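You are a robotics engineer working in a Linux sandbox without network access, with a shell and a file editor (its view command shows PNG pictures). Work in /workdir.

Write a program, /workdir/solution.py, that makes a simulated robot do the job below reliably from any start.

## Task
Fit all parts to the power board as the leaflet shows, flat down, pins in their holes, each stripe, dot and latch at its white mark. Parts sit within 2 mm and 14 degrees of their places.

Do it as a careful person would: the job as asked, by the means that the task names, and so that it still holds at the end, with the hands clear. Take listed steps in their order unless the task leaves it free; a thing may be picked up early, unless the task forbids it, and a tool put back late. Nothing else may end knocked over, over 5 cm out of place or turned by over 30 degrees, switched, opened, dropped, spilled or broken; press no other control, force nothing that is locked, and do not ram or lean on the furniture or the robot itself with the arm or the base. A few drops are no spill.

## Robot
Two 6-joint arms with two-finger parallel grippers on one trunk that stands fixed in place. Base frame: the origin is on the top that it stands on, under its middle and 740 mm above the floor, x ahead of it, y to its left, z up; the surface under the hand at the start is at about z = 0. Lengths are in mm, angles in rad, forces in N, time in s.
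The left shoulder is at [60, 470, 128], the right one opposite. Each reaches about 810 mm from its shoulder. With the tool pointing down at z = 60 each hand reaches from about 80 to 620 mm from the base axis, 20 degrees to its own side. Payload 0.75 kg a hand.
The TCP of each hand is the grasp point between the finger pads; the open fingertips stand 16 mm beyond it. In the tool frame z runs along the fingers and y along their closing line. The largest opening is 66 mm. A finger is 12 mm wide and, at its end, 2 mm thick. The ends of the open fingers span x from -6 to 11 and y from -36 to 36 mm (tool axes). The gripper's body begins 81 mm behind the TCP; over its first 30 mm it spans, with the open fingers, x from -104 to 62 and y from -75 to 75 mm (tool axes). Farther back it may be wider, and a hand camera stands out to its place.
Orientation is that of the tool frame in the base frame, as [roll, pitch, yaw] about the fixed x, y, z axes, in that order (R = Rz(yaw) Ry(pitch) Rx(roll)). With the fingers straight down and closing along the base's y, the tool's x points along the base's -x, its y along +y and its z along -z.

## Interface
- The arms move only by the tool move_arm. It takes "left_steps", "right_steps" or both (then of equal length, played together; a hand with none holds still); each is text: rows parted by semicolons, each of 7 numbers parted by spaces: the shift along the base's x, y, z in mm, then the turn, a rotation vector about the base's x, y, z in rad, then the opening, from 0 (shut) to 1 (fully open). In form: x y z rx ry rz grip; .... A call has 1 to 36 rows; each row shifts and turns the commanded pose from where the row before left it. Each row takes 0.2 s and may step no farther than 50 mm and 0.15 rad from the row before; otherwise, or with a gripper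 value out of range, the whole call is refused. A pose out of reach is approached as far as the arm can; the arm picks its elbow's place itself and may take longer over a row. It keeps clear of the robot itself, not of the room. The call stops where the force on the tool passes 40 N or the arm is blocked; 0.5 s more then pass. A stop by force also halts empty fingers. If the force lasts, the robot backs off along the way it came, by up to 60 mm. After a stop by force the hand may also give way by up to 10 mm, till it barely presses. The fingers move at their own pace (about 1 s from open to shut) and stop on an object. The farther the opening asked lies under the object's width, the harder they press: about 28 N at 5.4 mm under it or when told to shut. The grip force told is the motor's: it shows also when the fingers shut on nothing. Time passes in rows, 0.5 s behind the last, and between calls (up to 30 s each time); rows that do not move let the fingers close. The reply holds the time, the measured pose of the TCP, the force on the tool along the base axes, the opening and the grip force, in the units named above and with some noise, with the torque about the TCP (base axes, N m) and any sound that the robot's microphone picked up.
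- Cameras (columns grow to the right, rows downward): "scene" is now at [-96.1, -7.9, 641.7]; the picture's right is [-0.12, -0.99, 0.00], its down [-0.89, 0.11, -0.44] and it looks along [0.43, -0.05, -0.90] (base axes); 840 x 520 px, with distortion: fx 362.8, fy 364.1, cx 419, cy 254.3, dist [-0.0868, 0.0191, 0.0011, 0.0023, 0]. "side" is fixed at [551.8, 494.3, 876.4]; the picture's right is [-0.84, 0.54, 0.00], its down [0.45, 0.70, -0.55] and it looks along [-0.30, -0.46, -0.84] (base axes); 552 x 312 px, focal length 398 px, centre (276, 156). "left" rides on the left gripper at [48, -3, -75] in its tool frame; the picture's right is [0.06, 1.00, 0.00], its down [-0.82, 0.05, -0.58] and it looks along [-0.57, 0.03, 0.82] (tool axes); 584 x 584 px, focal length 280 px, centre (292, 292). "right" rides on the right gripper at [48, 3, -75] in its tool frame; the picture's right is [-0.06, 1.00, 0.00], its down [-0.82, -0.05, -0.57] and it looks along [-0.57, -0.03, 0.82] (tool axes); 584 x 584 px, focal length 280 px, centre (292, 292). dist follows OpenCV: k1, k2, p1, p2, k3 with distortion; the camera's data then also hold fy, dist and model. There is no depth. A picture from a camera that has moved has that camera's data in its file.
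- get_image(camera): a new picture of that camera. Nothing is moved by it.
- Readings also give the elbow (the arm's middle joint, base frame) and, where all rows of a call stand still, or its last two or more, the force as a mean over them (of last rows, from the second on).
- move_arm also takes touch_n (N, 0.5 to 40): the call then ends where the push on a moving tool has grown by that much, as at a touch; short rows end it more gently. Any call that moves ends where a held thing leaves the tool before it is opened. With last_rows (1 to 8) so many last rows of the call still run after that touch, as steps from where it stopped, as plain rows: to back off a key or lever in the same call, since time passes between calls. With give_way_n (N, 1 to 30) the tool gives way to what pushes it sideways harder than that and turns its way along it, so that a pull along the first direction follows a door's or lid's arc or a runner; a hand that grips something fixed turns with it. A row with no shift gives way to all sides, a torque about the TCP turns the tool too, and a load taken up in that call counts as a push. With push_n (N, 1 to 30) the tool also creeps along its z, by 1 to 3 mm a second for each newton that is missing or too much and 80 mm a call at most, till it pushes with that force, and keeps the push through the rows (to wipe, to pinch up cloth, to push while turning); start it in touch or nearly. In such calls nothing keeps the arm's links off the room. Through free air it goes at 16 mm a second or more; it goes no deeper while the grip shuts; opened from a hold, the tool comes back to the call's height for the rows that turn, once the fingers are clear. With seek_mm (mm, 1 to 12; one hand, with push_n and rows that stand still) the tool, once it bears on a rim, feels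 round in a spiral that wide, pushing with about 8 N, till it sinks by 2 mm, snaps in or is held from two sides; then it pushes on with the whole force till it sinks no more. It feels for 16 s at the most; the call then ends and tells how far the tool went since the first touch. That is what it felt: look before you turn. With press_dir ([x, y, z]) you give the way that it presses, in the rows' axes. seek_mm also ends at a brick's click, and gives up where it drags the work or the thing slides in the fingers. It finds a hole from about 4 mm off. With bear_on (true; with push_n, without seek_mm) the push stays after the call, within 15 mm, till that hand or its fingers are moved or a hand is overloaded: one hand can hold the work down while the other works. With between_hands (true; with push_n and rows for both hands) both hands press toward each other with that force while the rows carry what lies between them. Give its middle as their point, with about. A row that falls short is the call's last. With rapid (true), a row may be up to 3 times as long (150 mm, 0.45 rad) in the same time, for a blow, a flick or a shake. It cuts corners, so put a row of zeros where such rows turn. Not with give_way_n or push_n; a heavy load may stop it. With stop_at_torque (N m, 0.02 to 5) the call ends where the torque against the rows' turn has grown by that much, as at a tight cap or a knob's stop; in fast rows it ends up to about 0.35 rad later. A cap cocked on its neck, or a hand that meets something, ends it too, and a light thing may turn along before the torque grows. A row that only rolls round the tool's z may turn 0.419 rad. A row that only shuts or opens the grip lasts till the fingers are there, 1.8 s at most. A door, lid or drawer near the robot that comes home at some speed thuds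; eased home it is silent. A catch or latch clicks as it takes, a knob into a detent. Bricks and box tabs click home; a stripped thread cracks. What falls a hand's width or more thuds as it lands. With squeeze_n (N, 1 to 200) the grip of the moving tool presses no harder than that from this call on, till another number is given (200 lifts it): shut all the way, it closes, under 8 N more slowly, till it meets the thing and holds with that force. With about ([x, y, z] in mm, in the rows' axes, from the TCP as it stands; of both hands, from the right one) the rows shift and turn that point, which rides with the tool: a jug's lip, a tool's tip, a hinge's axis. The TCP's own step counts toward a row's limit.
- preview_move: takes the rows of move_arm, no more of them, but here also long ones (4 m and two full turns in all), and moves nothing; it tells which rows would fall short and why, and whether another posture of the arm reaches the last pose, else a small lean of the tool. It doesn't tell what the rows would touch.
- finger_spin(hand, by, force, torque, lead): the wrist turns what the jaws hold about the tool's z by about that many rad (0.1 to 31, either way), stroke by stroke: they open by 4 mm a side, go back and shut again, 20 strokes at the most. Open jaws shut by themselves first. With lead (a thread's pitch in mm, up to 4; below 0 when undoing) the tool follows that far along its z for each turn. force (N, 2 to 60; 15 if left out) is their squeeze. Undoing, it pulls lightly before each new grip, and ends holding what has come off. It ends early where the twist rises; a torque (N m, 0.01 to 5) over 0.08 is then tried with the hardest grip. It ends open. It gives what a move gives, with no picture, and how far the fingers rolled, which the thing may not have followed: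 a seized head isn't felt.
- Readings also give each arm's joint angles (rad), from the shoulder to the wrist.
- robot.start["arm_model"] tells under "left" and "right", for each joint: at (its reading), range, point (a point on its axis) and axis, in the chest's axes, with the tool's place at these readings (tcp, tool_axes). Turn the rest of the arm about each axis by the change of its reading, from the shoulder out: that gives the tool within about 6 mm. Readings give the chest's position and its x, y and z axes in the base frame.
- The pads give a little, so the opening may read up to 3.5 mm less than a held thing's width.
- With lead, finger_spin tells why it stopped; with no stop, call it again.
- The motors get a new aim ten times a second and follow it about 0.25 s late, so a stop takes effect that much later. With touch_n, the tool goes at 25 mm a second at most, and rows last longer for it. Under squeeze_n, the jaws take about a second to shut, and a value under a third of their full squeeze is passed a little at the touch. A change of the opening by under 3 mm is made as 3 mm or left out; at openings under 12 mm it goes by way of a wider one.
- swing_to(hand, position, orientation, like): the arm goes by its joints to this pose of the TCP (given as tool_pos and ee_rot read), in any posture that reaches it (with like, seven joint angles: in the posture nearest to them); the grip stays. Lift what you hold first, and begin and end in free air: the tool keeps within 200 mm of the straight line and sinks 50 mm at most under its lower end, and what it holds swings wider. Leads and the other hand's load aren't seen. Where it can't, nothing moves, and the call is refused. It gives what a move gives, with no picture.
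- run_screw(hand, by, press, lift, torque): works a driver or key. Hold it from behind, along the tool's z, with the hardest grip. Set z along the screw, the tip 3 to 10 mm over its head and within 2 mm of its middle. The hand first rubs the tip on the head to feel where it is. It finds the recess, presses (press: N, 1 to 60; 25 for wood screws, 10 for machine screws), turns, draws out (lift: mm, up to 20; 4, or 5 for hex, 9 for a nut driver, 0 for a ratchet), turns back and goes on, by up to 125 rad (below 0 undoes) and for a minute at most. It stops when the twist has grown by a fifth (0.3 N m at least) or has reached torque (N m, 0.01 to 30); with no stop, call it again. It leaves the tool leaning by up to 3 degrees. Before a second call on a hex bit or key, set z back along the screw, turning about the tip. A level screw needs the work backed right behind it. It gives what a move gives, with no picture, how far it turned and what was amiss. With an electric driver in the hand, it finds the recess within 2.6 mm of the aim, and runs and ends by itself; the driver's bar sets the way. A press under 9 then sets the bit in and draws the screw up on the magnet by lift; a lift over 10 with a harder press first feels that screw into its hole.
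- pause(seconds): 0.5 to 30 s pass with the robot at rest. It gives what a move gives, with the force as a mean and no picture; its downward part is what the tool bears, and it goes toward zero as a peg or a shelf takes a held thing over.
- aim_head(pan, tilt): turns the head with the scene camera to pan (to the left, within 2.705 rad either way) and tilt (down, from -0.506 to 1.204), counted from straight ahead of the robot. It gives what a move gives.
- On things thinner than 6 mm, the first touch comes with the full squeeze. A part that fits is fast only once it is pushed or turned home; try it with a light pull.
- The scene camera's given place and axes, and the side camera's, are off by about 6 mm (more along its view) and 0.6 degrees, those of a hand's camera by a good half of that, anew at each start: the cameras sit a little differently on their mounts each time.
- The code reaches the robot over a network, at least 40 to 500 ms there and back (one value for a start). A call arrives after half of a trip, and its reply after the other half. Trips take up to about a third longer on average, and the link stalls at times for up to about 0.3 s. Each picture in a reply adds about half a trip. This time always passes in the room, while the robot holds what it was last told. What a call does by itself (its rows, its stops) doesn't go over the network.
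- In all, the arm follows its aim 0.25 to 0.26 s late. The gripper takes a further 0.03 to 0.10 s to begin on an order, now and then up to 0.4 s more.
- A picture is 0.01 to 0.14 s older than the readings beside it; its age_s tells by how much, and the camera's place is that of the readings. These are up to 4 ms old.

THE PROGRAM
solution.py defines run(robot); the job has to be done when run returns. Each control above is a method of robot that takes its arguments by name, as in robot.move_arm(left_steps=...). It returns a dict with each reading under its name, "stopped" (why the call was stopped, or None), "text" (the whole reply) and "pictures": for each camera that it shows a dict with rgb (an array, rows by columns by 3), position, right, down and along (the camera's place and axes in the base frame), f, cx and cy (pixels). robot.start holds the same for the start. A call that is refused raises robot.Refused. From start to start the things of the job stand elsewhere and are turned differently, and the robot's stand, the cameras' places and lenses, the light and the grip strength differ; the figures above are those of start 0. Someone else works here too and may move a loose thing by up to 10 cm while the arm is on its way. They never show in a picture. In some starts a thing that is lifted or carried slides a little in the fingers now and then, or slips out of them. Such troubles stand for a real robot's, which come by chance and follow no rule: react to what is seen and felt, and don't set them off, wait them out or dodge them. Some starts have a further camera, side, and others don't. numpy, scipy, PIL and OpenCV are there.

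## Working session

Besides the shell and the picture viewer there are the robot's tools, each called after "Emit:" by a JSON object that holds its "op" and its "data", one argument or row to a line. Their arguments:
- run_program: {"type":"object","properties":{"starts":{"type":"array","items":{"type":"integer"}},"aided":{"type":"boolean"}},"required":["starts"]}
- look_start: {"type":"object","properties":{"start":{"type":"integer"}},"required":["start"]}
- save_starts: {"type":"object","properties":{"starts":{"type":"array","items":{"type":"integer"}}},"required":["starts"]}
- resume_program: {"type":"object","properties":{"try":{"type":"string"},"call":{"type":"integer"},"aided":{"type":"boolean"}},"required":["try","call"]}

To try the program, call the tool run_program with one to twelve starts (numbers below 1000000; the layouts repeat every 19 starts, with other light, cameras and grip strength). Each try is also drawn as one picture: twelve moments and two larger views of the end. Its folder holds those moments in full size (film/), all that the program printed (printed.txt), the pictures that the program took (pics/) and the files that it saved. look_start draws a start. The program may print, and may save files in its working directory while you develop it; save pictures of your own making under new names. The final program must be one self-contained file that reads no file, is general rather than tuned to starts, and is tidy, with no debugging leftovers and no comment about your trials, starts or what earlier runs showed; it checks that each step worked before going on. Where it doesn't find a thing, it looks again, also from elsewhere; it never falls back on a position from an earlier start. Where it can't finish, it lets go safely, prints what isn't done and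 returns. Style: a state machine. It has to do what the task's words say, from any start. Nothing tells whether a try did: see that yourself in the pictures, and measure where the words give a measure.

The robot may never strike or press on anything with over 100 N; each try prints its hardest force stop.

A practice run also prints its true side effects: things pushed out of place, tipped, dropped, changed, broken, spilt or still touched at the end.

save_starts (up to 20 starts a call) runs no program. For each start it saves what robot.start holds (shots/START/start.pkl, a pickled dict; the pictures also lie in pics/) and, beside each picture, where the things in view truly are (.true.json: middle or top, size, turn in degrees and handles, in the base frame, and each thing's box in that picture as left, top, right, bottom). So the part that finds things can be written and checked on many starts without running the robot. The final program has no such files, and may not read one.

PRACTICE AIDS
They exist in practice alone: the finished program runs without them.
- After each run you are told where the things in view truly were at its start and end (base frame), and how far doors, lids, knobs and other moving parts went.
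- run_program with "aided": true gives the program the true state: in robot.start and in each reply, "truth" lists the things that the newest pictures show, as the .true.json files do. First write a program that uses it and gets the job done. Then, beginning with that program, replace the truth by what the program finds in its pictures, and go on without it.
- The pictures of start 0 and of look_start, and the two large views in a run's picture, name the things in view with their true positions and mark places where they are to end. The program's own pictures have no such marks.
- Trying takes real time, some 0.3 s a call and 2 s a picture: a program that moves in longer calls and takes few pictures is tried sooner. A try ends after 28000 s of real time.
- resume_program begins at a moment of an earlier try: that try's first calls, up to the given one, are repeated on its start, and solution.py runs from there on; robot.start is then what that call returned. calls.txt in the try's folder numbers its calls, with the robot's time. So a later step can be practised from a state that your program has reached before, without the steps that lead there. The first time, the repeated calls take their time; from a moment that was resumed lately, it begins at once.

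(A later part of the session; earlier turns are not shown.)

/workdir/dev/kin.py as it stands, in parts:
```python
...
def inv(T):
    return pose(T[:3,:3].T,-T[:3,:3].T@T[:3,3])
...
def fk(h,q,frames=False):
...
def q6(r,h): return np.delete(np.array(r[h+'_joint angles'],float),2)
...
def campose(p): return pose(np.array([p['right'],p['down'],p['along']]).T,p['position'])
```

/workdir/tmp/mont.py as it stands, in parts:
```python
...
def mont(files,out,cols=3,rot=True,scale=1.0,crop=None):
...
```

Emit:
{"op": "run_program", "data": {
  "starts": [0,17,8,1],
  "aided": true
}}

```text
start 0: the program ran to its end; ended at 528 s after 308 calls; force stops 0; side effects: none; picture: runs/007_start0/film.png
truly, at the start (base frame, mm): power board middle [310.0, 10.0, 19.0], turned -90.0 degrees; mains connector middle [134.0, 234.0, 5.0], turned -56.0 degrees; output connector middle [430.0, -327.0, 6.0], turned 178.0 degrees; backlight connector middle [94.0, -184.0, 5.0], turned -18.0 degrees; relay middle [70.0, 115.0, 10.0], turned -26.0 degrees; drum choke middle [164.0, -52.0, 14.0], turned -81.0 degrees; film capacitor middle [164.0, 124.0, 14.0], turned -134.0 degrees; film capacitor middle [314.0, 336.0, 9.0], turned -1.0 degrees; line choke middle [305.0, 245.0, 23.0], turned -90.0 degrees; small transformer middle [305.0, 191.0, 21.0], turned 90.0 degrees; large transformer middle [441.0, 122.0, 23.0], turned 29.0 degrees; small capacitor middle [173.0, -351.0, 7.0], turned 9.0 degrees; small capacitor middle [471.0, -191.0, 13.0], turned 84.0 degrees; small capacitor middle [447.0, -260.0, 15.0], turned 3.0 degrees; small capacitor middle [317.0, -327.0, 6.0], turned -163.0 degrees; heat sink middle [390.0, 301.0, 28.0], turned 0.0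 degrees
truly, at the end (base frame, mm): power board middle [310.0, 10.0, 19.0], turned -90.0 degrees; mains connector middle [134.0, 234.0, 5.0], turned -56.0 degrees; output connector middle [429.0, -325.0, 5.0], turned 178.0 degrees; backlight connector middle [94.0, -184.0, 5.0], turned -18.0 degrees; relay middle [70.0, 115.0, 10.0], turned -26.0 degrees; drum choke middle [164.0, -52.0, 14.0], turned -81.0 degrees; film capacitor middle [164.0, 124.0, 14.0], turned -134.0 degrees; film capacitor middle [314.0, 336.0, 9.0], turned -1.0 degrees; line choke middle [305.0, 245.0, 23.0], turned -90.0 degrees; small transformer middle [305.0, 191.0, 21.0], turned 90.0 degrees; large transformer middle [426.0, 31.0, 23.0], turned 21.0 degrees; small capacitor middle [173.0, -351.0, 7.0], turned 9.0 degrees; small capacitor middle [471.0, -192.0, 13.0], turned 88.0 degrees; small capacitor middle [447.0, -260.0, 15.0], turned 3.0 degrees; small capacitor middle [317.0, -327.0, 6.0], turned -163.0 degrees; heat sink middle [390.0, 301.0, 28.0], turned 0.0 degrees
   ! stopped in row 2 (right hand): the arm was blocked (upper arm on something outside); the commanded pose is now the measured one []
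   ! stopped in row 4 (right hand): the arm was blocked (upper arm on something outside); the commanded pose is now the measured one []
   ! stopped in row 18 (right hand): the arm was blocked (upper arm on something outside); the commanded pose is now the measured one []
   ! stopped in row 4 (right hand): the arm was blocked; the commanded pose is now the measured one []

start 17: the program ran to its end; ended at 479 s after 291 calls; force stops 0; side effects: none; picture: runs/007_start17/film.png
truly, at the start (base frame, mm): power board middle [265.0, 16.0, 19.0], turned -22.0 degrees; mains connector middle [236.0, 186.0, 19.0], turned -180.0 degrees; output connector middle [334.0, -316.0, 7.0], turned 174.0 degrees; backlight connector middle [175.0, -341.0, 5.0], turned 15.0 degrees; relay middle [117.0, 216.0, 10.0], turned 107.0 degrees; drum choke middle [220.0, -171.0, 20.0], turned -90.0 degrees; film capacitor middle [176.0, 286.0, 14.0], turned -77.0 degrees; film capacitor middle [305.0, 299.0, 22.0], turned 0.0 degrees; line choke middle [305.0, 245.0, 23.0], turned -90.0 degrees; small transformer middle [470.0, 73.0, 10.0], turned 0.0 degrees; large transformer middle [390.0, 191.0, 25.0], turned -90.0 degrees; small capacitor middle [168.0, -270.0, 14.0], turned 30.0 degrees; small capacitor middle [305.0, -171.0, 22.0], turned -90.0 degrees; small capacitor middle [388.0, -224.0, 23.0], turned 0.0 degrees; small capacitor middle [255.0, -270.0, 23.0], turned -37.0 degrees; heat sink middle [456.0, 306.0, 17.0], turned -92.0 degrees
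truly, at the end (base frame, mm): power board middle [265.0, 16.0, 19.0], turned -22.0 degrees; mains connector middle [236.0, 186.0, 19.0], turned -180.0 degrees; output connector middle [334.0, -316.0, 7.0], turned 174.0 degrees; backlight connector middle [175.0, -341.0, 5.0], turned 15.0 degrees; relay middle [117.0, 216.0, 10.0], turned 107.0 degrees; drum choke middle [220.0, -171.0, 20.0], turned -90.0 degrees; film capacitor middle [176.0, 286.0, 14.0], turned -77.0 degrees; film capacitor middle [305.0, 299.0, 22.0], turned 0.0 degrees; line choke middle [305.0, 245.0, 23.0], turned -90.0 degrees; small transformer middle [470.0, 73.0, 10.0], turned 0.0 degrees; large transformer middle [390.0, 191.0, 25.0], turned -90.0 degrees; small capacitor middle [168.0, -270.0, 14.0], turned 30.0 degrees; small capacitor middle [305.0, -171.0, 22.0], turned -90.0 degrees; small capacitor middle [388.0, -224.0, 23.0], turned 0.0 degrees; small capacitor middle [255.0, -270.0, 23.0], turned -37.0 degrees; heat sink middle [456.0, 306.0, 17.0], turned -92.0 degrees
   ! stopped in row 35 (right hand): the arm was blocked (upper arm on something outside); the commanded pose is now the measured one []
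   ! stopped in row 13 (right hand): the arm was blocked (upper arm on something outside); the commanded pose is now the measured one []
   ! stopped in row 17 (right hand): the arm was blocked; the commanded pose is now the measured one []

start 8: the program ran to its end; ended at 459 s after 267 calls; force stops 0; side effects: none; picture: runs/007_start8/film.png
truly, at the start (base frame, mm): power board middle [253.0, -42.0, 19.0], turned -159.0 degrees; mains connector middle [155.0, 126.0, 7.0], turned 93.0 degrees; output connector middle [324.0, -379.0, 6.0], turned 17.0 degrees; backlight connector middle [222.0, -409.0, 5.0], turned 8.0 degrees; relay middle [50.0, 79.0, 10.0], turned 26.0 degrees; drum choke middle [145.0, -220.0, 6.0], turned -87.0 degrees; film capacitor middle [153.0, 273.0, 11.0], turned 0.0 degrees; film capacitor middle [390.0, 301.0, 12.0], turned -174.0 degrees; line choke middle [470.0, 259.0, 12.0], turned 94.0 degrees; small transformer middle [453.0, 128.0, 19.0], turned -13.0 degrees; large transformer middle [390.0, 141.0, 25.0], turned -90.0 degrees; small capacitor middle [94.0, -291.0, 7.0], turned 17.0 degrees; small capacitor middle [451.0, -16.0, 14.0], turned -108.0 degrees; small capacitor middle [281.0, -366.0, 11.0], turned 172.0 degrees; small capacitor middle [470.0, -323.0, 10.0], turned -140.0 degrees; heat sink middle [354.0, 306.0, 9.0], turned -20.0 degrees
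truly, at the end (base frame, mm): power board middle [253.0, -42.0, 19.0], turned -159.0 degrees; mains connector middle [155.0, 126.0, 7.0], turned 93.0 degrees; output connector middle [324.0, -379.0, 6.0], turned 17.0 degrees; backlight connector middle [222.0, -409.0, 5.0], turned 8.0 degrees; relay middle [50.0, 79.0, 10.0], turned 26.0 degrees; drum choke middle [145.0, -220.0, 6.0], turned -87.0 degrees; film capacitor middle [153.0, 273.0, 11.0], turned 0.0 degrees; film capacitor middle [390.0, 301.0, 12.0], turned -174.0 degrees; line choke middle [470.0, 259.0, 12.0], turned 94.0 degrees; small transformer middle [453.0, 128.0, 19.0], turned -13.0 degrees; large transformer middle [390.0, 141.0, 25.0], turned -90.0 degrees; small capacitor middle [94.0, -291.0, 7.0], turned 17.0 degrees; small capacitor middle [451.0, -16.0, 14.0], turned -108.0 degrees; small capacitor middle [281.0, -366.0, 11.0], turned 172.0 degrees; small capacitor middle [470.0, -323.0, 10.0], turned -140.0 degrees; heat sink middle [354.0, 306.0, 9.0], turned -20.0 degrees

start 1: the program ran to its end; ended at 510 s after 283 calls; force stops 0; side effects: none; picture: runs/007_start1/film.png
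truly, at the start (base frame, mm): power board middle [360.0, -40.0, 19.0], turned -90.0 degrees; mains connector middle [185.0, 190.0, 5.0], turned -109.0 degrees; output connector middle [441.0, -329.0, 18.0], turned -90.0 degrees; backlight connector middle [261.0, -451.0, 5.0], turned -168.0 degrees; relay middle [173.0, 120.0, 10.0], turned -78.0 degrees; drum choke middle [240.0, -36.0, 15.0], turned -97.0 degrees; film capacitor middle [202.0, 41.0, 10.0], turned 71.0 degrees; film capacitor middle [355.0, 249.0, 22.0], turned 0.0 degrees; line choke middle [355.0, 195.0, 23.0], turned -90.0 degrees; small transformer middle [326.0, 138.0, 21.0], turned -123.0 degrees; large transformer middle [490.0, 138.0, 24.0], turned 146.0 degrees; small capacitor middle [152.0, -369.0, 7.0], turned 24.0 degrees; small capacitor middle [499.0, -116.0, 14.0], turned 103.0 degrees; small capacitor middle [471.0, -369.0, 8.0], turned -180.0 degrees; small capacitor middle [515.0, -325.0, 12.0], turned 66.0 degrees; heat sink middle [484.0, 244.0, 27.0], turned 103.0 degrees
truly, at the end (base frame, mm): power board middle [360.0, -40.0, 19.0], turned -90.0 degrees; mains connector middle [185.0, 190.0, 5.0], turned -109.0 degrees; output connector middle [441.0, -329.0, 18.0], turned -90.0 degrees; backlight connector middle [261.0, -451.0, 5.0], turned -168.0 degrees; relay middle [173.0, 120.0, 10.0], turned -78.0 degrees; drum choke middle [240.0, -36.0, 15.0], turned -97.0 degrees; film capacitor middle [202.0, 41.0, 10.0], turned 71.0 degrees; film capacitor middle [355.0, 249.0, 22.0], turned 0.0 degrees; line choke middle [355.0, 195.0, 23.0], turned -90.0 degrees; small transformer middle [326.0, 138.0, 21.0], turned -123.0 degrees; large transformer middle [490.0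, 138.0, 24.0], turned 146.0 degrees; small capacitor middle [152.0, -369.0, 7.0], turned 24.0 degrees; small capacitor middle [499.0, -116.0, 14.0], turned 103.0 degrees; small capacitor middle [471.0, -369.0, 8.0], turned -180.0 degrees; small capacitor middle [515.0, -325.0, 12.0], turned 66.0 degrees; heat sink middle [484.0, 244.0, 27.0], turned 103.0 degrees
```

```bash
cd /workdir/dev && cat > ../tmp/v1.py <<'E'
from drv import *
import cv2,sys
sys.path.insert(0,'../tmp'); from mont import mont
for s in (0,17):
    L=pickle.load(open(f'../runs/007_start{s}/log.pkl','rb'))
    for e in L:
        if e[0]=='move' and e[3]['stopped']: print(s,e[2],q6(e[3],e[1]),e[3]['right_elbow'],e[3]['right_tool_pos'],e[3]['right_wrist_force'])
    print('min elbow y ok',sorted(round(e[3]['right_elbow'][1]) for e in L if e[0]=='move' and not e[3]['stopped'] and e[1]=='right')[:8])
L=pickle.load(open(f'../runs/007_start0/log.pkl','rb'))
mont([e[2]['rgb'][:,:,::-1] for e in L if e[0]=='pic' and e[4]=='gripper'],'../tmp/a.png',3)
mont([e[2]['rgb'][:,:,::-1] for e in L if e[0]=='pic' and e[4]=='fingers' and e[1]=='left'][:6],'../tmp/b.png',3,scale=0.8)
print([e[3]['left_opening'] for e in L if e[0]=='pic' and e[4]=='fingers' and e[1]=='left'])
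E
export PYTHONPATH=.:$PYTHONPATH; python3 ../tmp/v1.py
```

```text
0 [ 0.701 -0.359  2.269 -0.241  1.049 -2.213] [ 0.494 -0.578  2.562 -0.215  0.689 -2.171] [-40.0, -524.0, 412.1] [294.6, -374.3, 115.4] [3.6, 0.1, 2.6]
0 [ 0.32  -0.244  2.159  0.293  1.206  1.597] [ 0.499 -0.572  2.562 -0.298  0.71  -1.848] [-39.0, -523.9, 411.9] [297.5, -384.4, 115.3] [1.7, 1.7, 1.1]
0 [ 0.844  0.01   1.653  0.     1.478 -0.056] [ 0.953 -0.408  2.201 -0.346  0.878 -2.717] [22.9, -522.9, 427.0] [288.1, -238.3, 192.2] [1.1, -4.3, -4.6]
0 [ 0.1 -0.5  1.7  0.   1.7  0. ] [ 0.831 -0.429  2.187 -0.349  0.941 -2.724] [11.9, -522.0, 426.1] [310.4, -277.2, 199.1] [3.8, -2.1, 1.2]
min elbow y ok [-521, -507, -507, -506, -506, -500, -499, -490]
17 [ 0.807 -0.472  2.327  0.038  1.386 -2.791] [ 0.749 -0.401  2.269  0.054  1.429 -2.423] [13.9, -513.0, 427.0] [194.5, -330.3, 142.5] [-0.7, -1.2, -4.1]
17 [ 1.129 -0.415  2.278 -0.01   1.275 -1.954] [ 1.127 -0.365  2.084 -0.052  1.494 -2.745] [38.0, -517.0, 429.9] [168.5, -265.7, 186.8] [-1.7, 0.0, -0.9]
17 [ 1.006 -0.53   2.379  0.137  1.159  2.349] [ 0.988 -0.37   2.143  0.126  1.424 -0.984] [31.0, -514.0, 428.9] [166.2, -264.4, 171.0] [-0.8, -3.6, -4.3]
min elbow y ok [-514, -513, -510, -509, -496, -491, -491, -489]
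[66.0, 53.0, 40.0, 26.0, 13.0, 0.0, 66.0]
```

View /workdir/tmp/a.png

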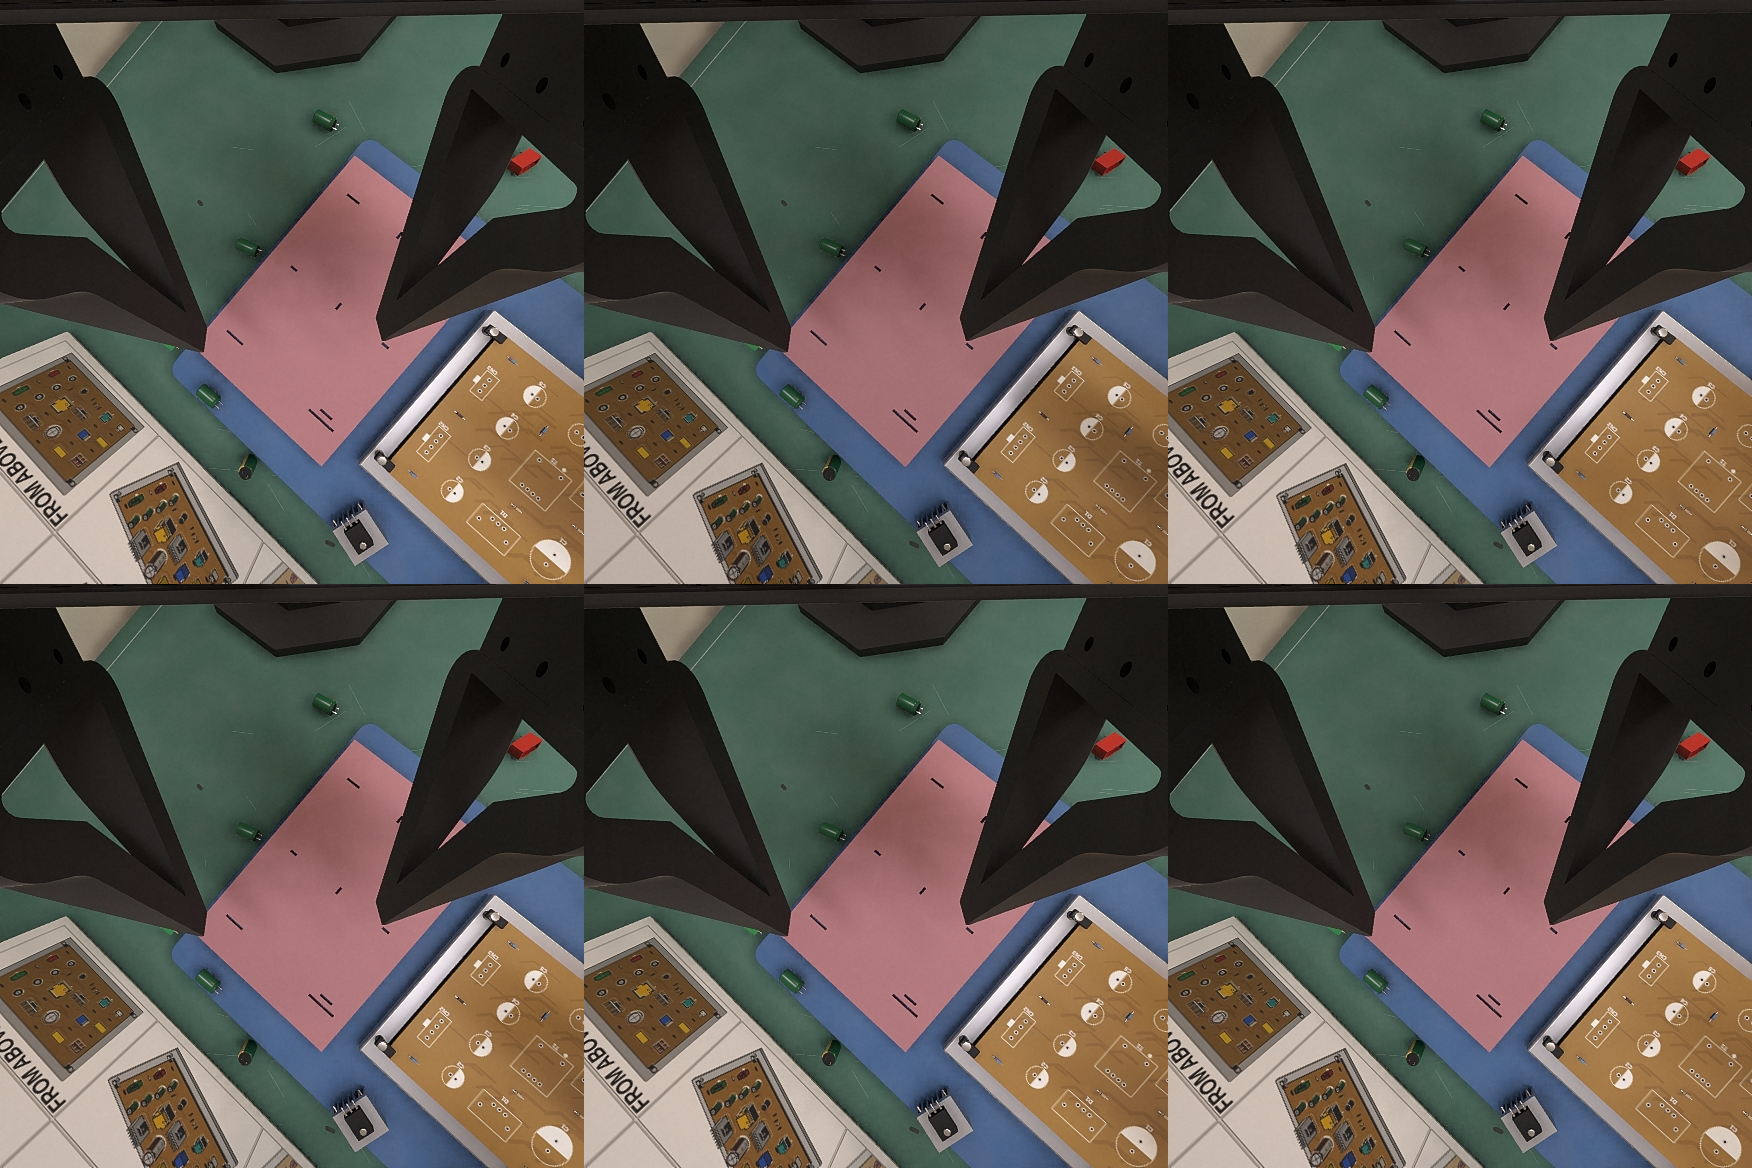

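View /workdir/tmp/b.png

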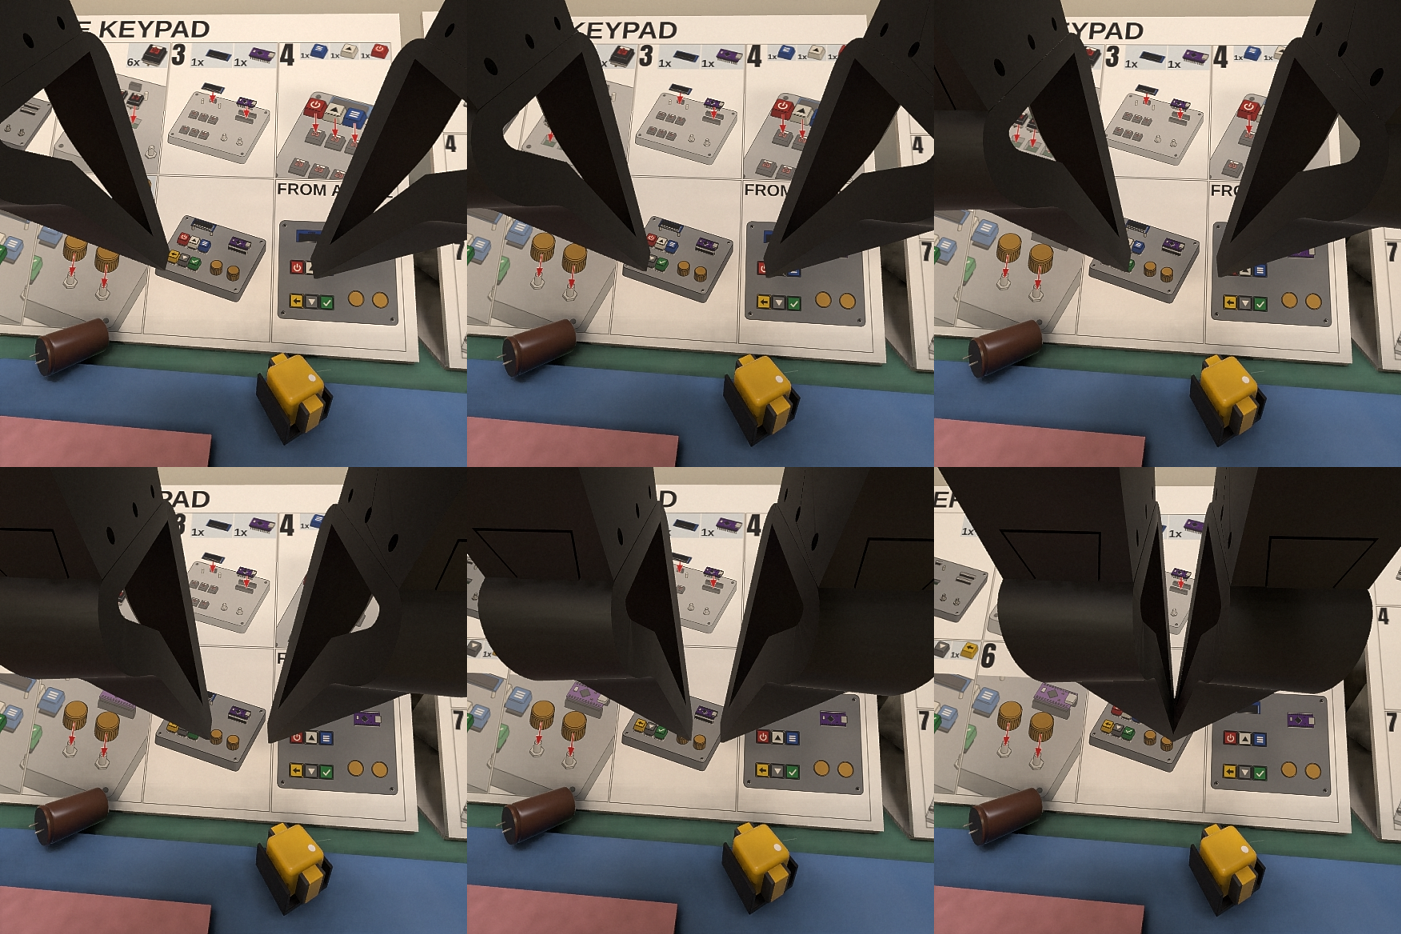

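```bash
cd /workdir
cd dev && cat > ../tmp/v2.py <<'E'
from drv import *
import cv2,sys
sys.path.insert(0,'../tmp'); from mont import mont
import collections
D=collections.defaultdict(list)
for s in (0,17,8,1):
    L=pickle.load(open(f'../runs/007_start{s}/log.pkl','rb'))
    for i,e in enumerate(L):
        if e[0]=='pic' and isinstance(e[4],tuple):
            q=inv(campose(e[2]))@[*e[4][1],1]; u=q[:2]/q[2]*279.6+292
            w=int(279.6*34/q[2])
            c=cv2.getRectSubPix(e[2]['rgb'][:,:,::-1].copy(),(2*w,2*w),tuple(u))
            c=cv2.resize(c[::-1,::-1],(280,280),interpolation=cv2.INTER_CUBIC); c=(255*(c/255.)**0.75).astype(np.uint8)
            cv2.putText(c,f'{s}:{i}',(2,12),0,.4,(0,255,255))
            D[e[4][0].replace(' 2','')].append(c)
pickle.dump(D,open('../tmp/crops.pkl','wb'))
print({k:len(v) for k,v in D.items()})
mont(D['mains connector'][:12]+D['output connector'][-12:]+D['backlight connector'][-6:],'../tmp/a.png',6,rot=False)
mont(D['relay'][-6:]+D['drum choke'][:6]+D['film capacitor'][:6]+D['line choke'][4:16],'../tmp/b.png',6,rot=False)
mont(D['small transformer'][2:8]+D['large transformer'][2:8]+D['heat sink'][:12]+D['bulk'][4:10],'../tmp/c.png',6,rot=False)
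E
export PYTHONPATH=.:$PYTHONPATH; python3 ../tmp/v2.py
```

```text
{'mains connector': 16, 'relay': 12, 'film capacitor': 32, 'line choke': 16, 'small transformer': 16, 'large transformer': 16, 'heat sink': 32, 'bulk': 16, 'output connector': 16, 'backlight connector': 12, 'drum choke': 16, 'small capacitor': 59}
```

View /workdir/tmp/a.png

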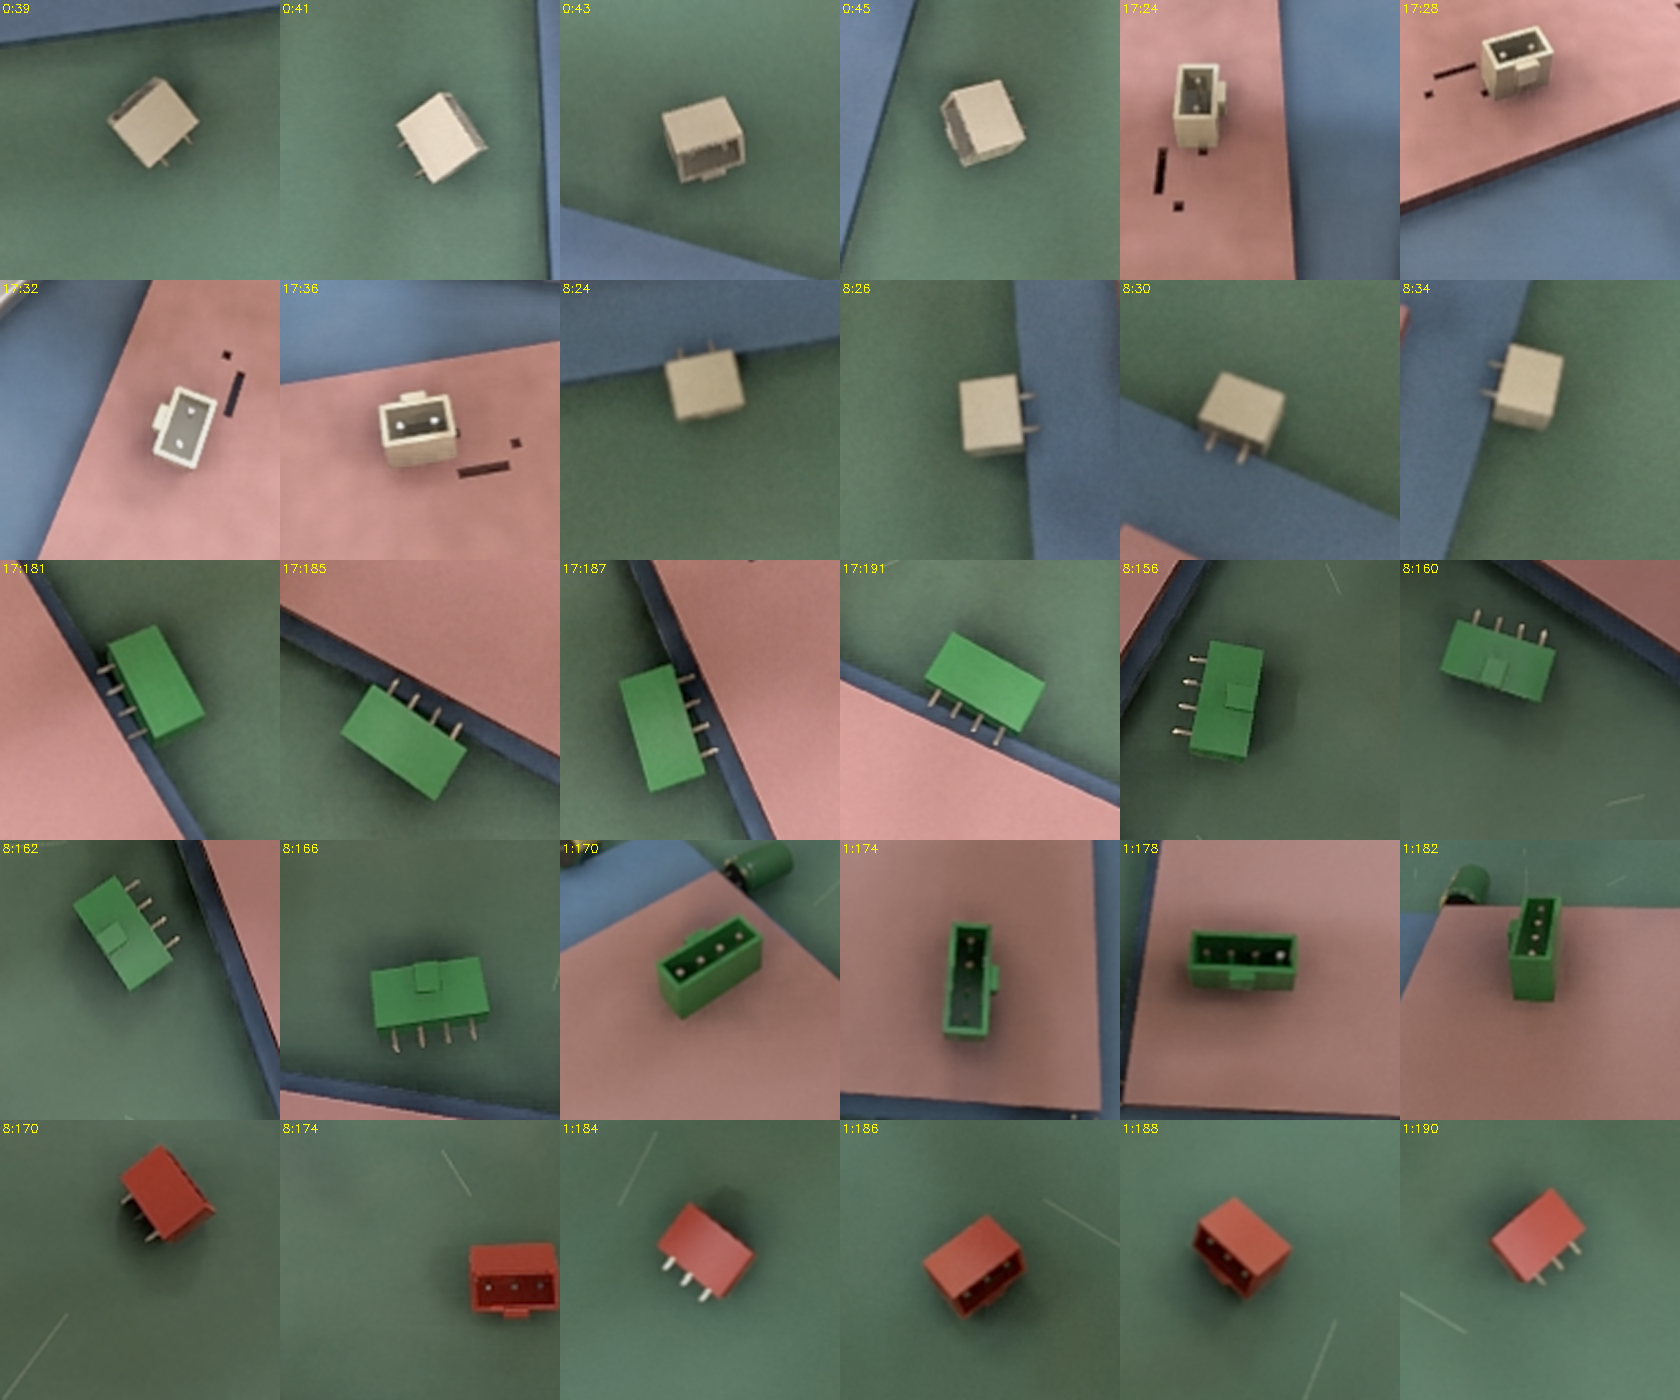

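View /workdir/tmp/b.png

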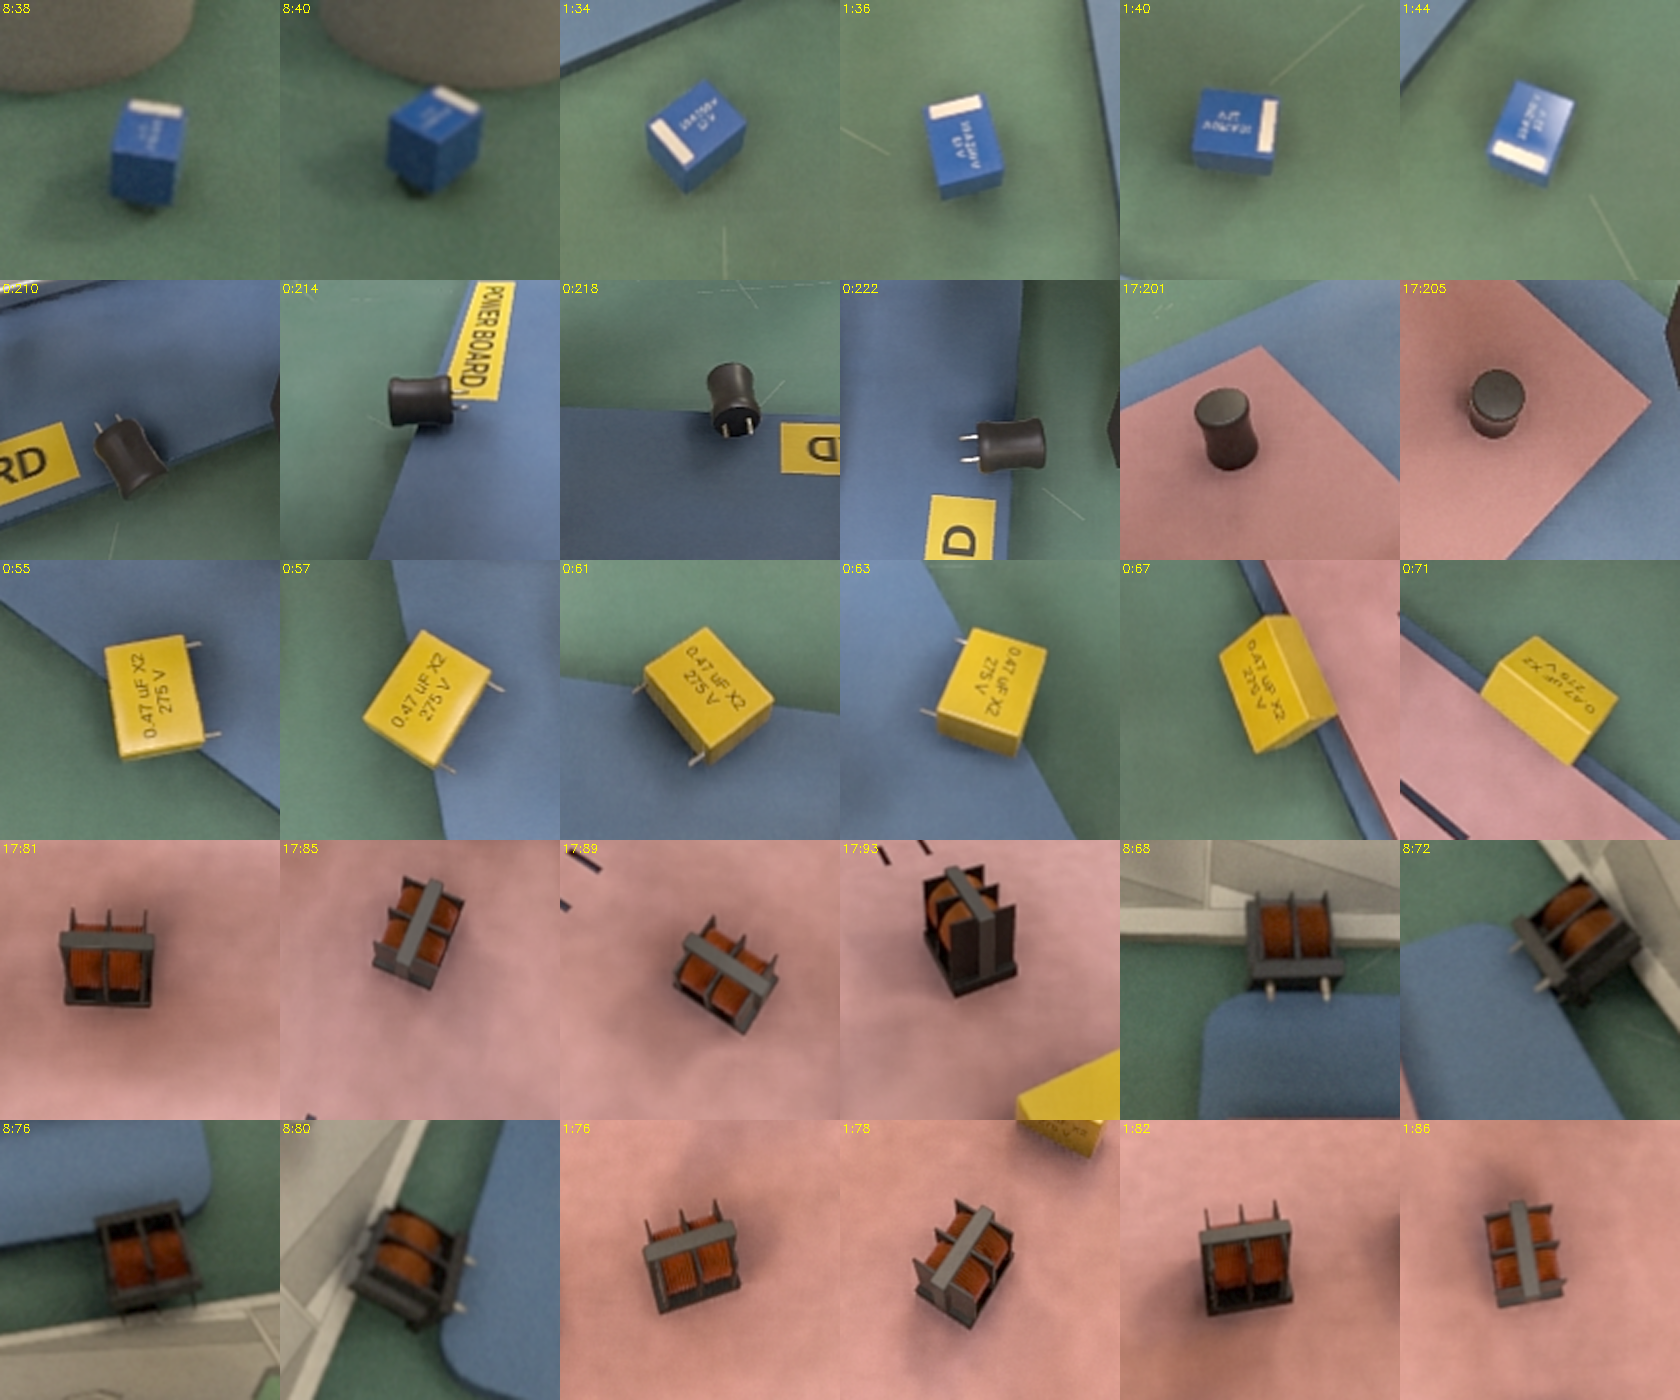

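View /workdir/tmp/c.png

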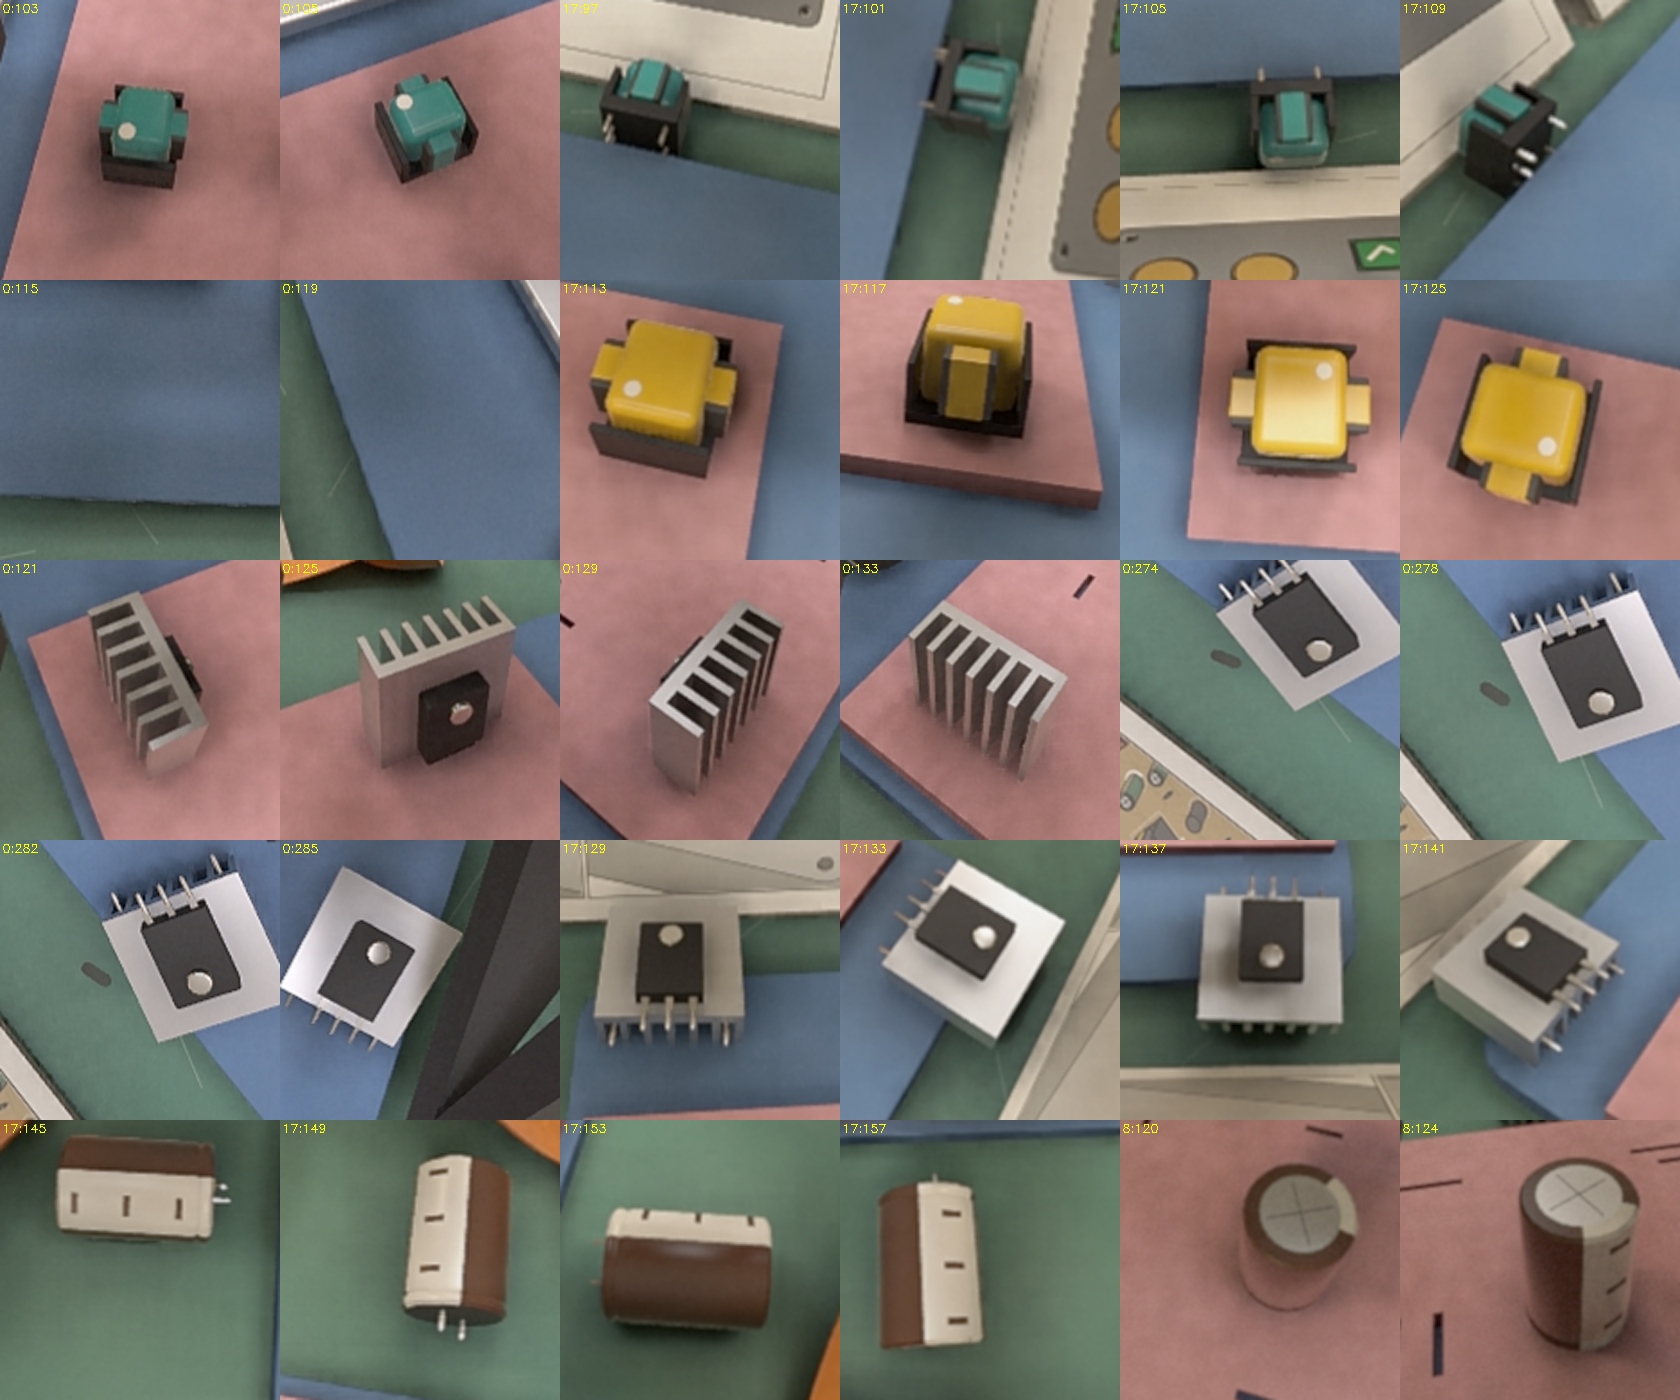

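```bash
cd /workdir/dev && cat > ../tmp/lag.py <<'E'
from drv import *
L=pickle.load(open('../runs/005_start0/log.pkl','rb'))
M=[e for e in L if e[0]=='move'][-53:]
for e in M[17:37]:
    T=fk('left',e[2]); print(T[:3,3].round(1),Rot.from_matrix(T[:3,:3]).as_euler('xyz'),e[3]['left_tool_pos'],e[3]['left_ee_rot'])
E
export PYTHONPATH=.:$PYTHONPATH; python3 ../tmp/lag.py; ls -la --time-style=full-iso ../runs/007_start*/log.pkl ../runs/007_start*/solution.py | cut -c30-
```

```text
[289.8  43.2  84.6] [-3.134 -0.038  2.662] [288.3, 44.3, 71.8] [3.131, -0.063, 2.664]
[291.3  44.1  85.4] [-3.135 -0.033  2.659] [289.6, 45.1, 71.0] [3.131, -0.061, 2.663]
[292.7  45.1  86.2] [-3.136 -0.027  2.656] [290.5, 45.8, 70.5] [3.128, -0.058, 2.657]
[294.2  46.1  86.9] [-3.137 -0.022  2.653] [292.0, 46.9, 70.2] [3.128, -0.06, 2.655]
[295.7  47.   87.7] [-3.138 -0.016  2.651] [292.8, 48.4, 66.5] [3.124, -0.054, 2.654]
[297.1  48.   88.5] [-3.139 -0.011  2.648] [294.3, 49.8, 67.3] [3.121, -0.051, 2.646]
[298.6  49.   89.2] [-3.14  -0.005  2.645] [295.3, 50.4, 67.5] [3.121, -0.051, 2.646]
[300.  50.  90.] [3.142 0.    2.642] [297.1, 51.3, 68.4] [3.119, -0.044, 2.644]
[301.4  51.   90.8] [3.14  0.005 2.639] [298.6, 52.5, 68.8] [3.117, -0.038, 2.635]
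[302.9  52.   91.6] [3.139 0.011 2.636] [299.7, 53.3, 69.0] [3.117, -0.036, 2.636]
[304.3  53.   92.3] [3.138 0.016 2.632] [302.1, 54.4, 71.3] [3.116, -0.026, 2.634]
[305.7  54.   93.1] [3.136 0.022 2.629] [303.4, 55.3, 71.2] [3.114, -0.023, 2.635]
[307.1  55.   93.9] [3.135 0.027 2.626] [304.8, 56.0, 72.1] [3.11, -0.019, 2.627]
[308.5  56.1  94.7] [3.134 0.032 2.623] [306.0, 56.6, 73.2] [3.116, -0.012, 2.627]
[309.9  57.1  95.5] [3.132 0.038 2.62 ] [307.2, 58.2, 74.0] [3.11, -0.007, 2.618]
[311.3  58.1  96.3] [3.131 0.043 2.617] [308.8, 59.3, 75.3] [3.108, -0.003, 2.618]
[312.7  59.1  97.1] [3.129 0.048 2.614] [310.2, 60.3, 76.8] [3.11, 0.005, 2.609]
[314.1  60.2  97.8] [3.127 0.054 2.61 ] [311.6, 61.2, 76.9] [3.105, 0.009, 2.609]
[315.5  61.2  98.6] [3.126 0.059 2.607] [312.4, 62.1, 77.3] [3.103, 0.01, 2.609]
[316.8  62.3  99.4] [3.124 0.064 2.604] [314.4, 63.0, 78.6] [3.106, 0.024, 2.602]
70130 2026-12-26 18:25:35.666354867 +0000 ../runs/007_start0/log.pkl
 3144 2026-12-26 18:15:05.898168499 +0000 ../runs/007_start0/solution.py
53532 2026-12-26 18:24:47.982352856 +0000 ../runs/007_start1/log.pkl
 3144 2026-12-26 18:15:05.433243706 +0000 ../runs/007_start1/solution.py
23835 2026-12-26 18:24:33.554352247 +0000 ../runs/007_start17/log.pkl
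 3144 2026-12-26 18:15:07.007921472 +0000 ../runs/007_start17/solution.py
66674 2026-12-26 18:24:12.806351372 +0000 ../runs/007_start8/log.pkl
 3144 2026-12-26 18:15:10.402328494 +0000 ../runs/007_start8/solution.py
```

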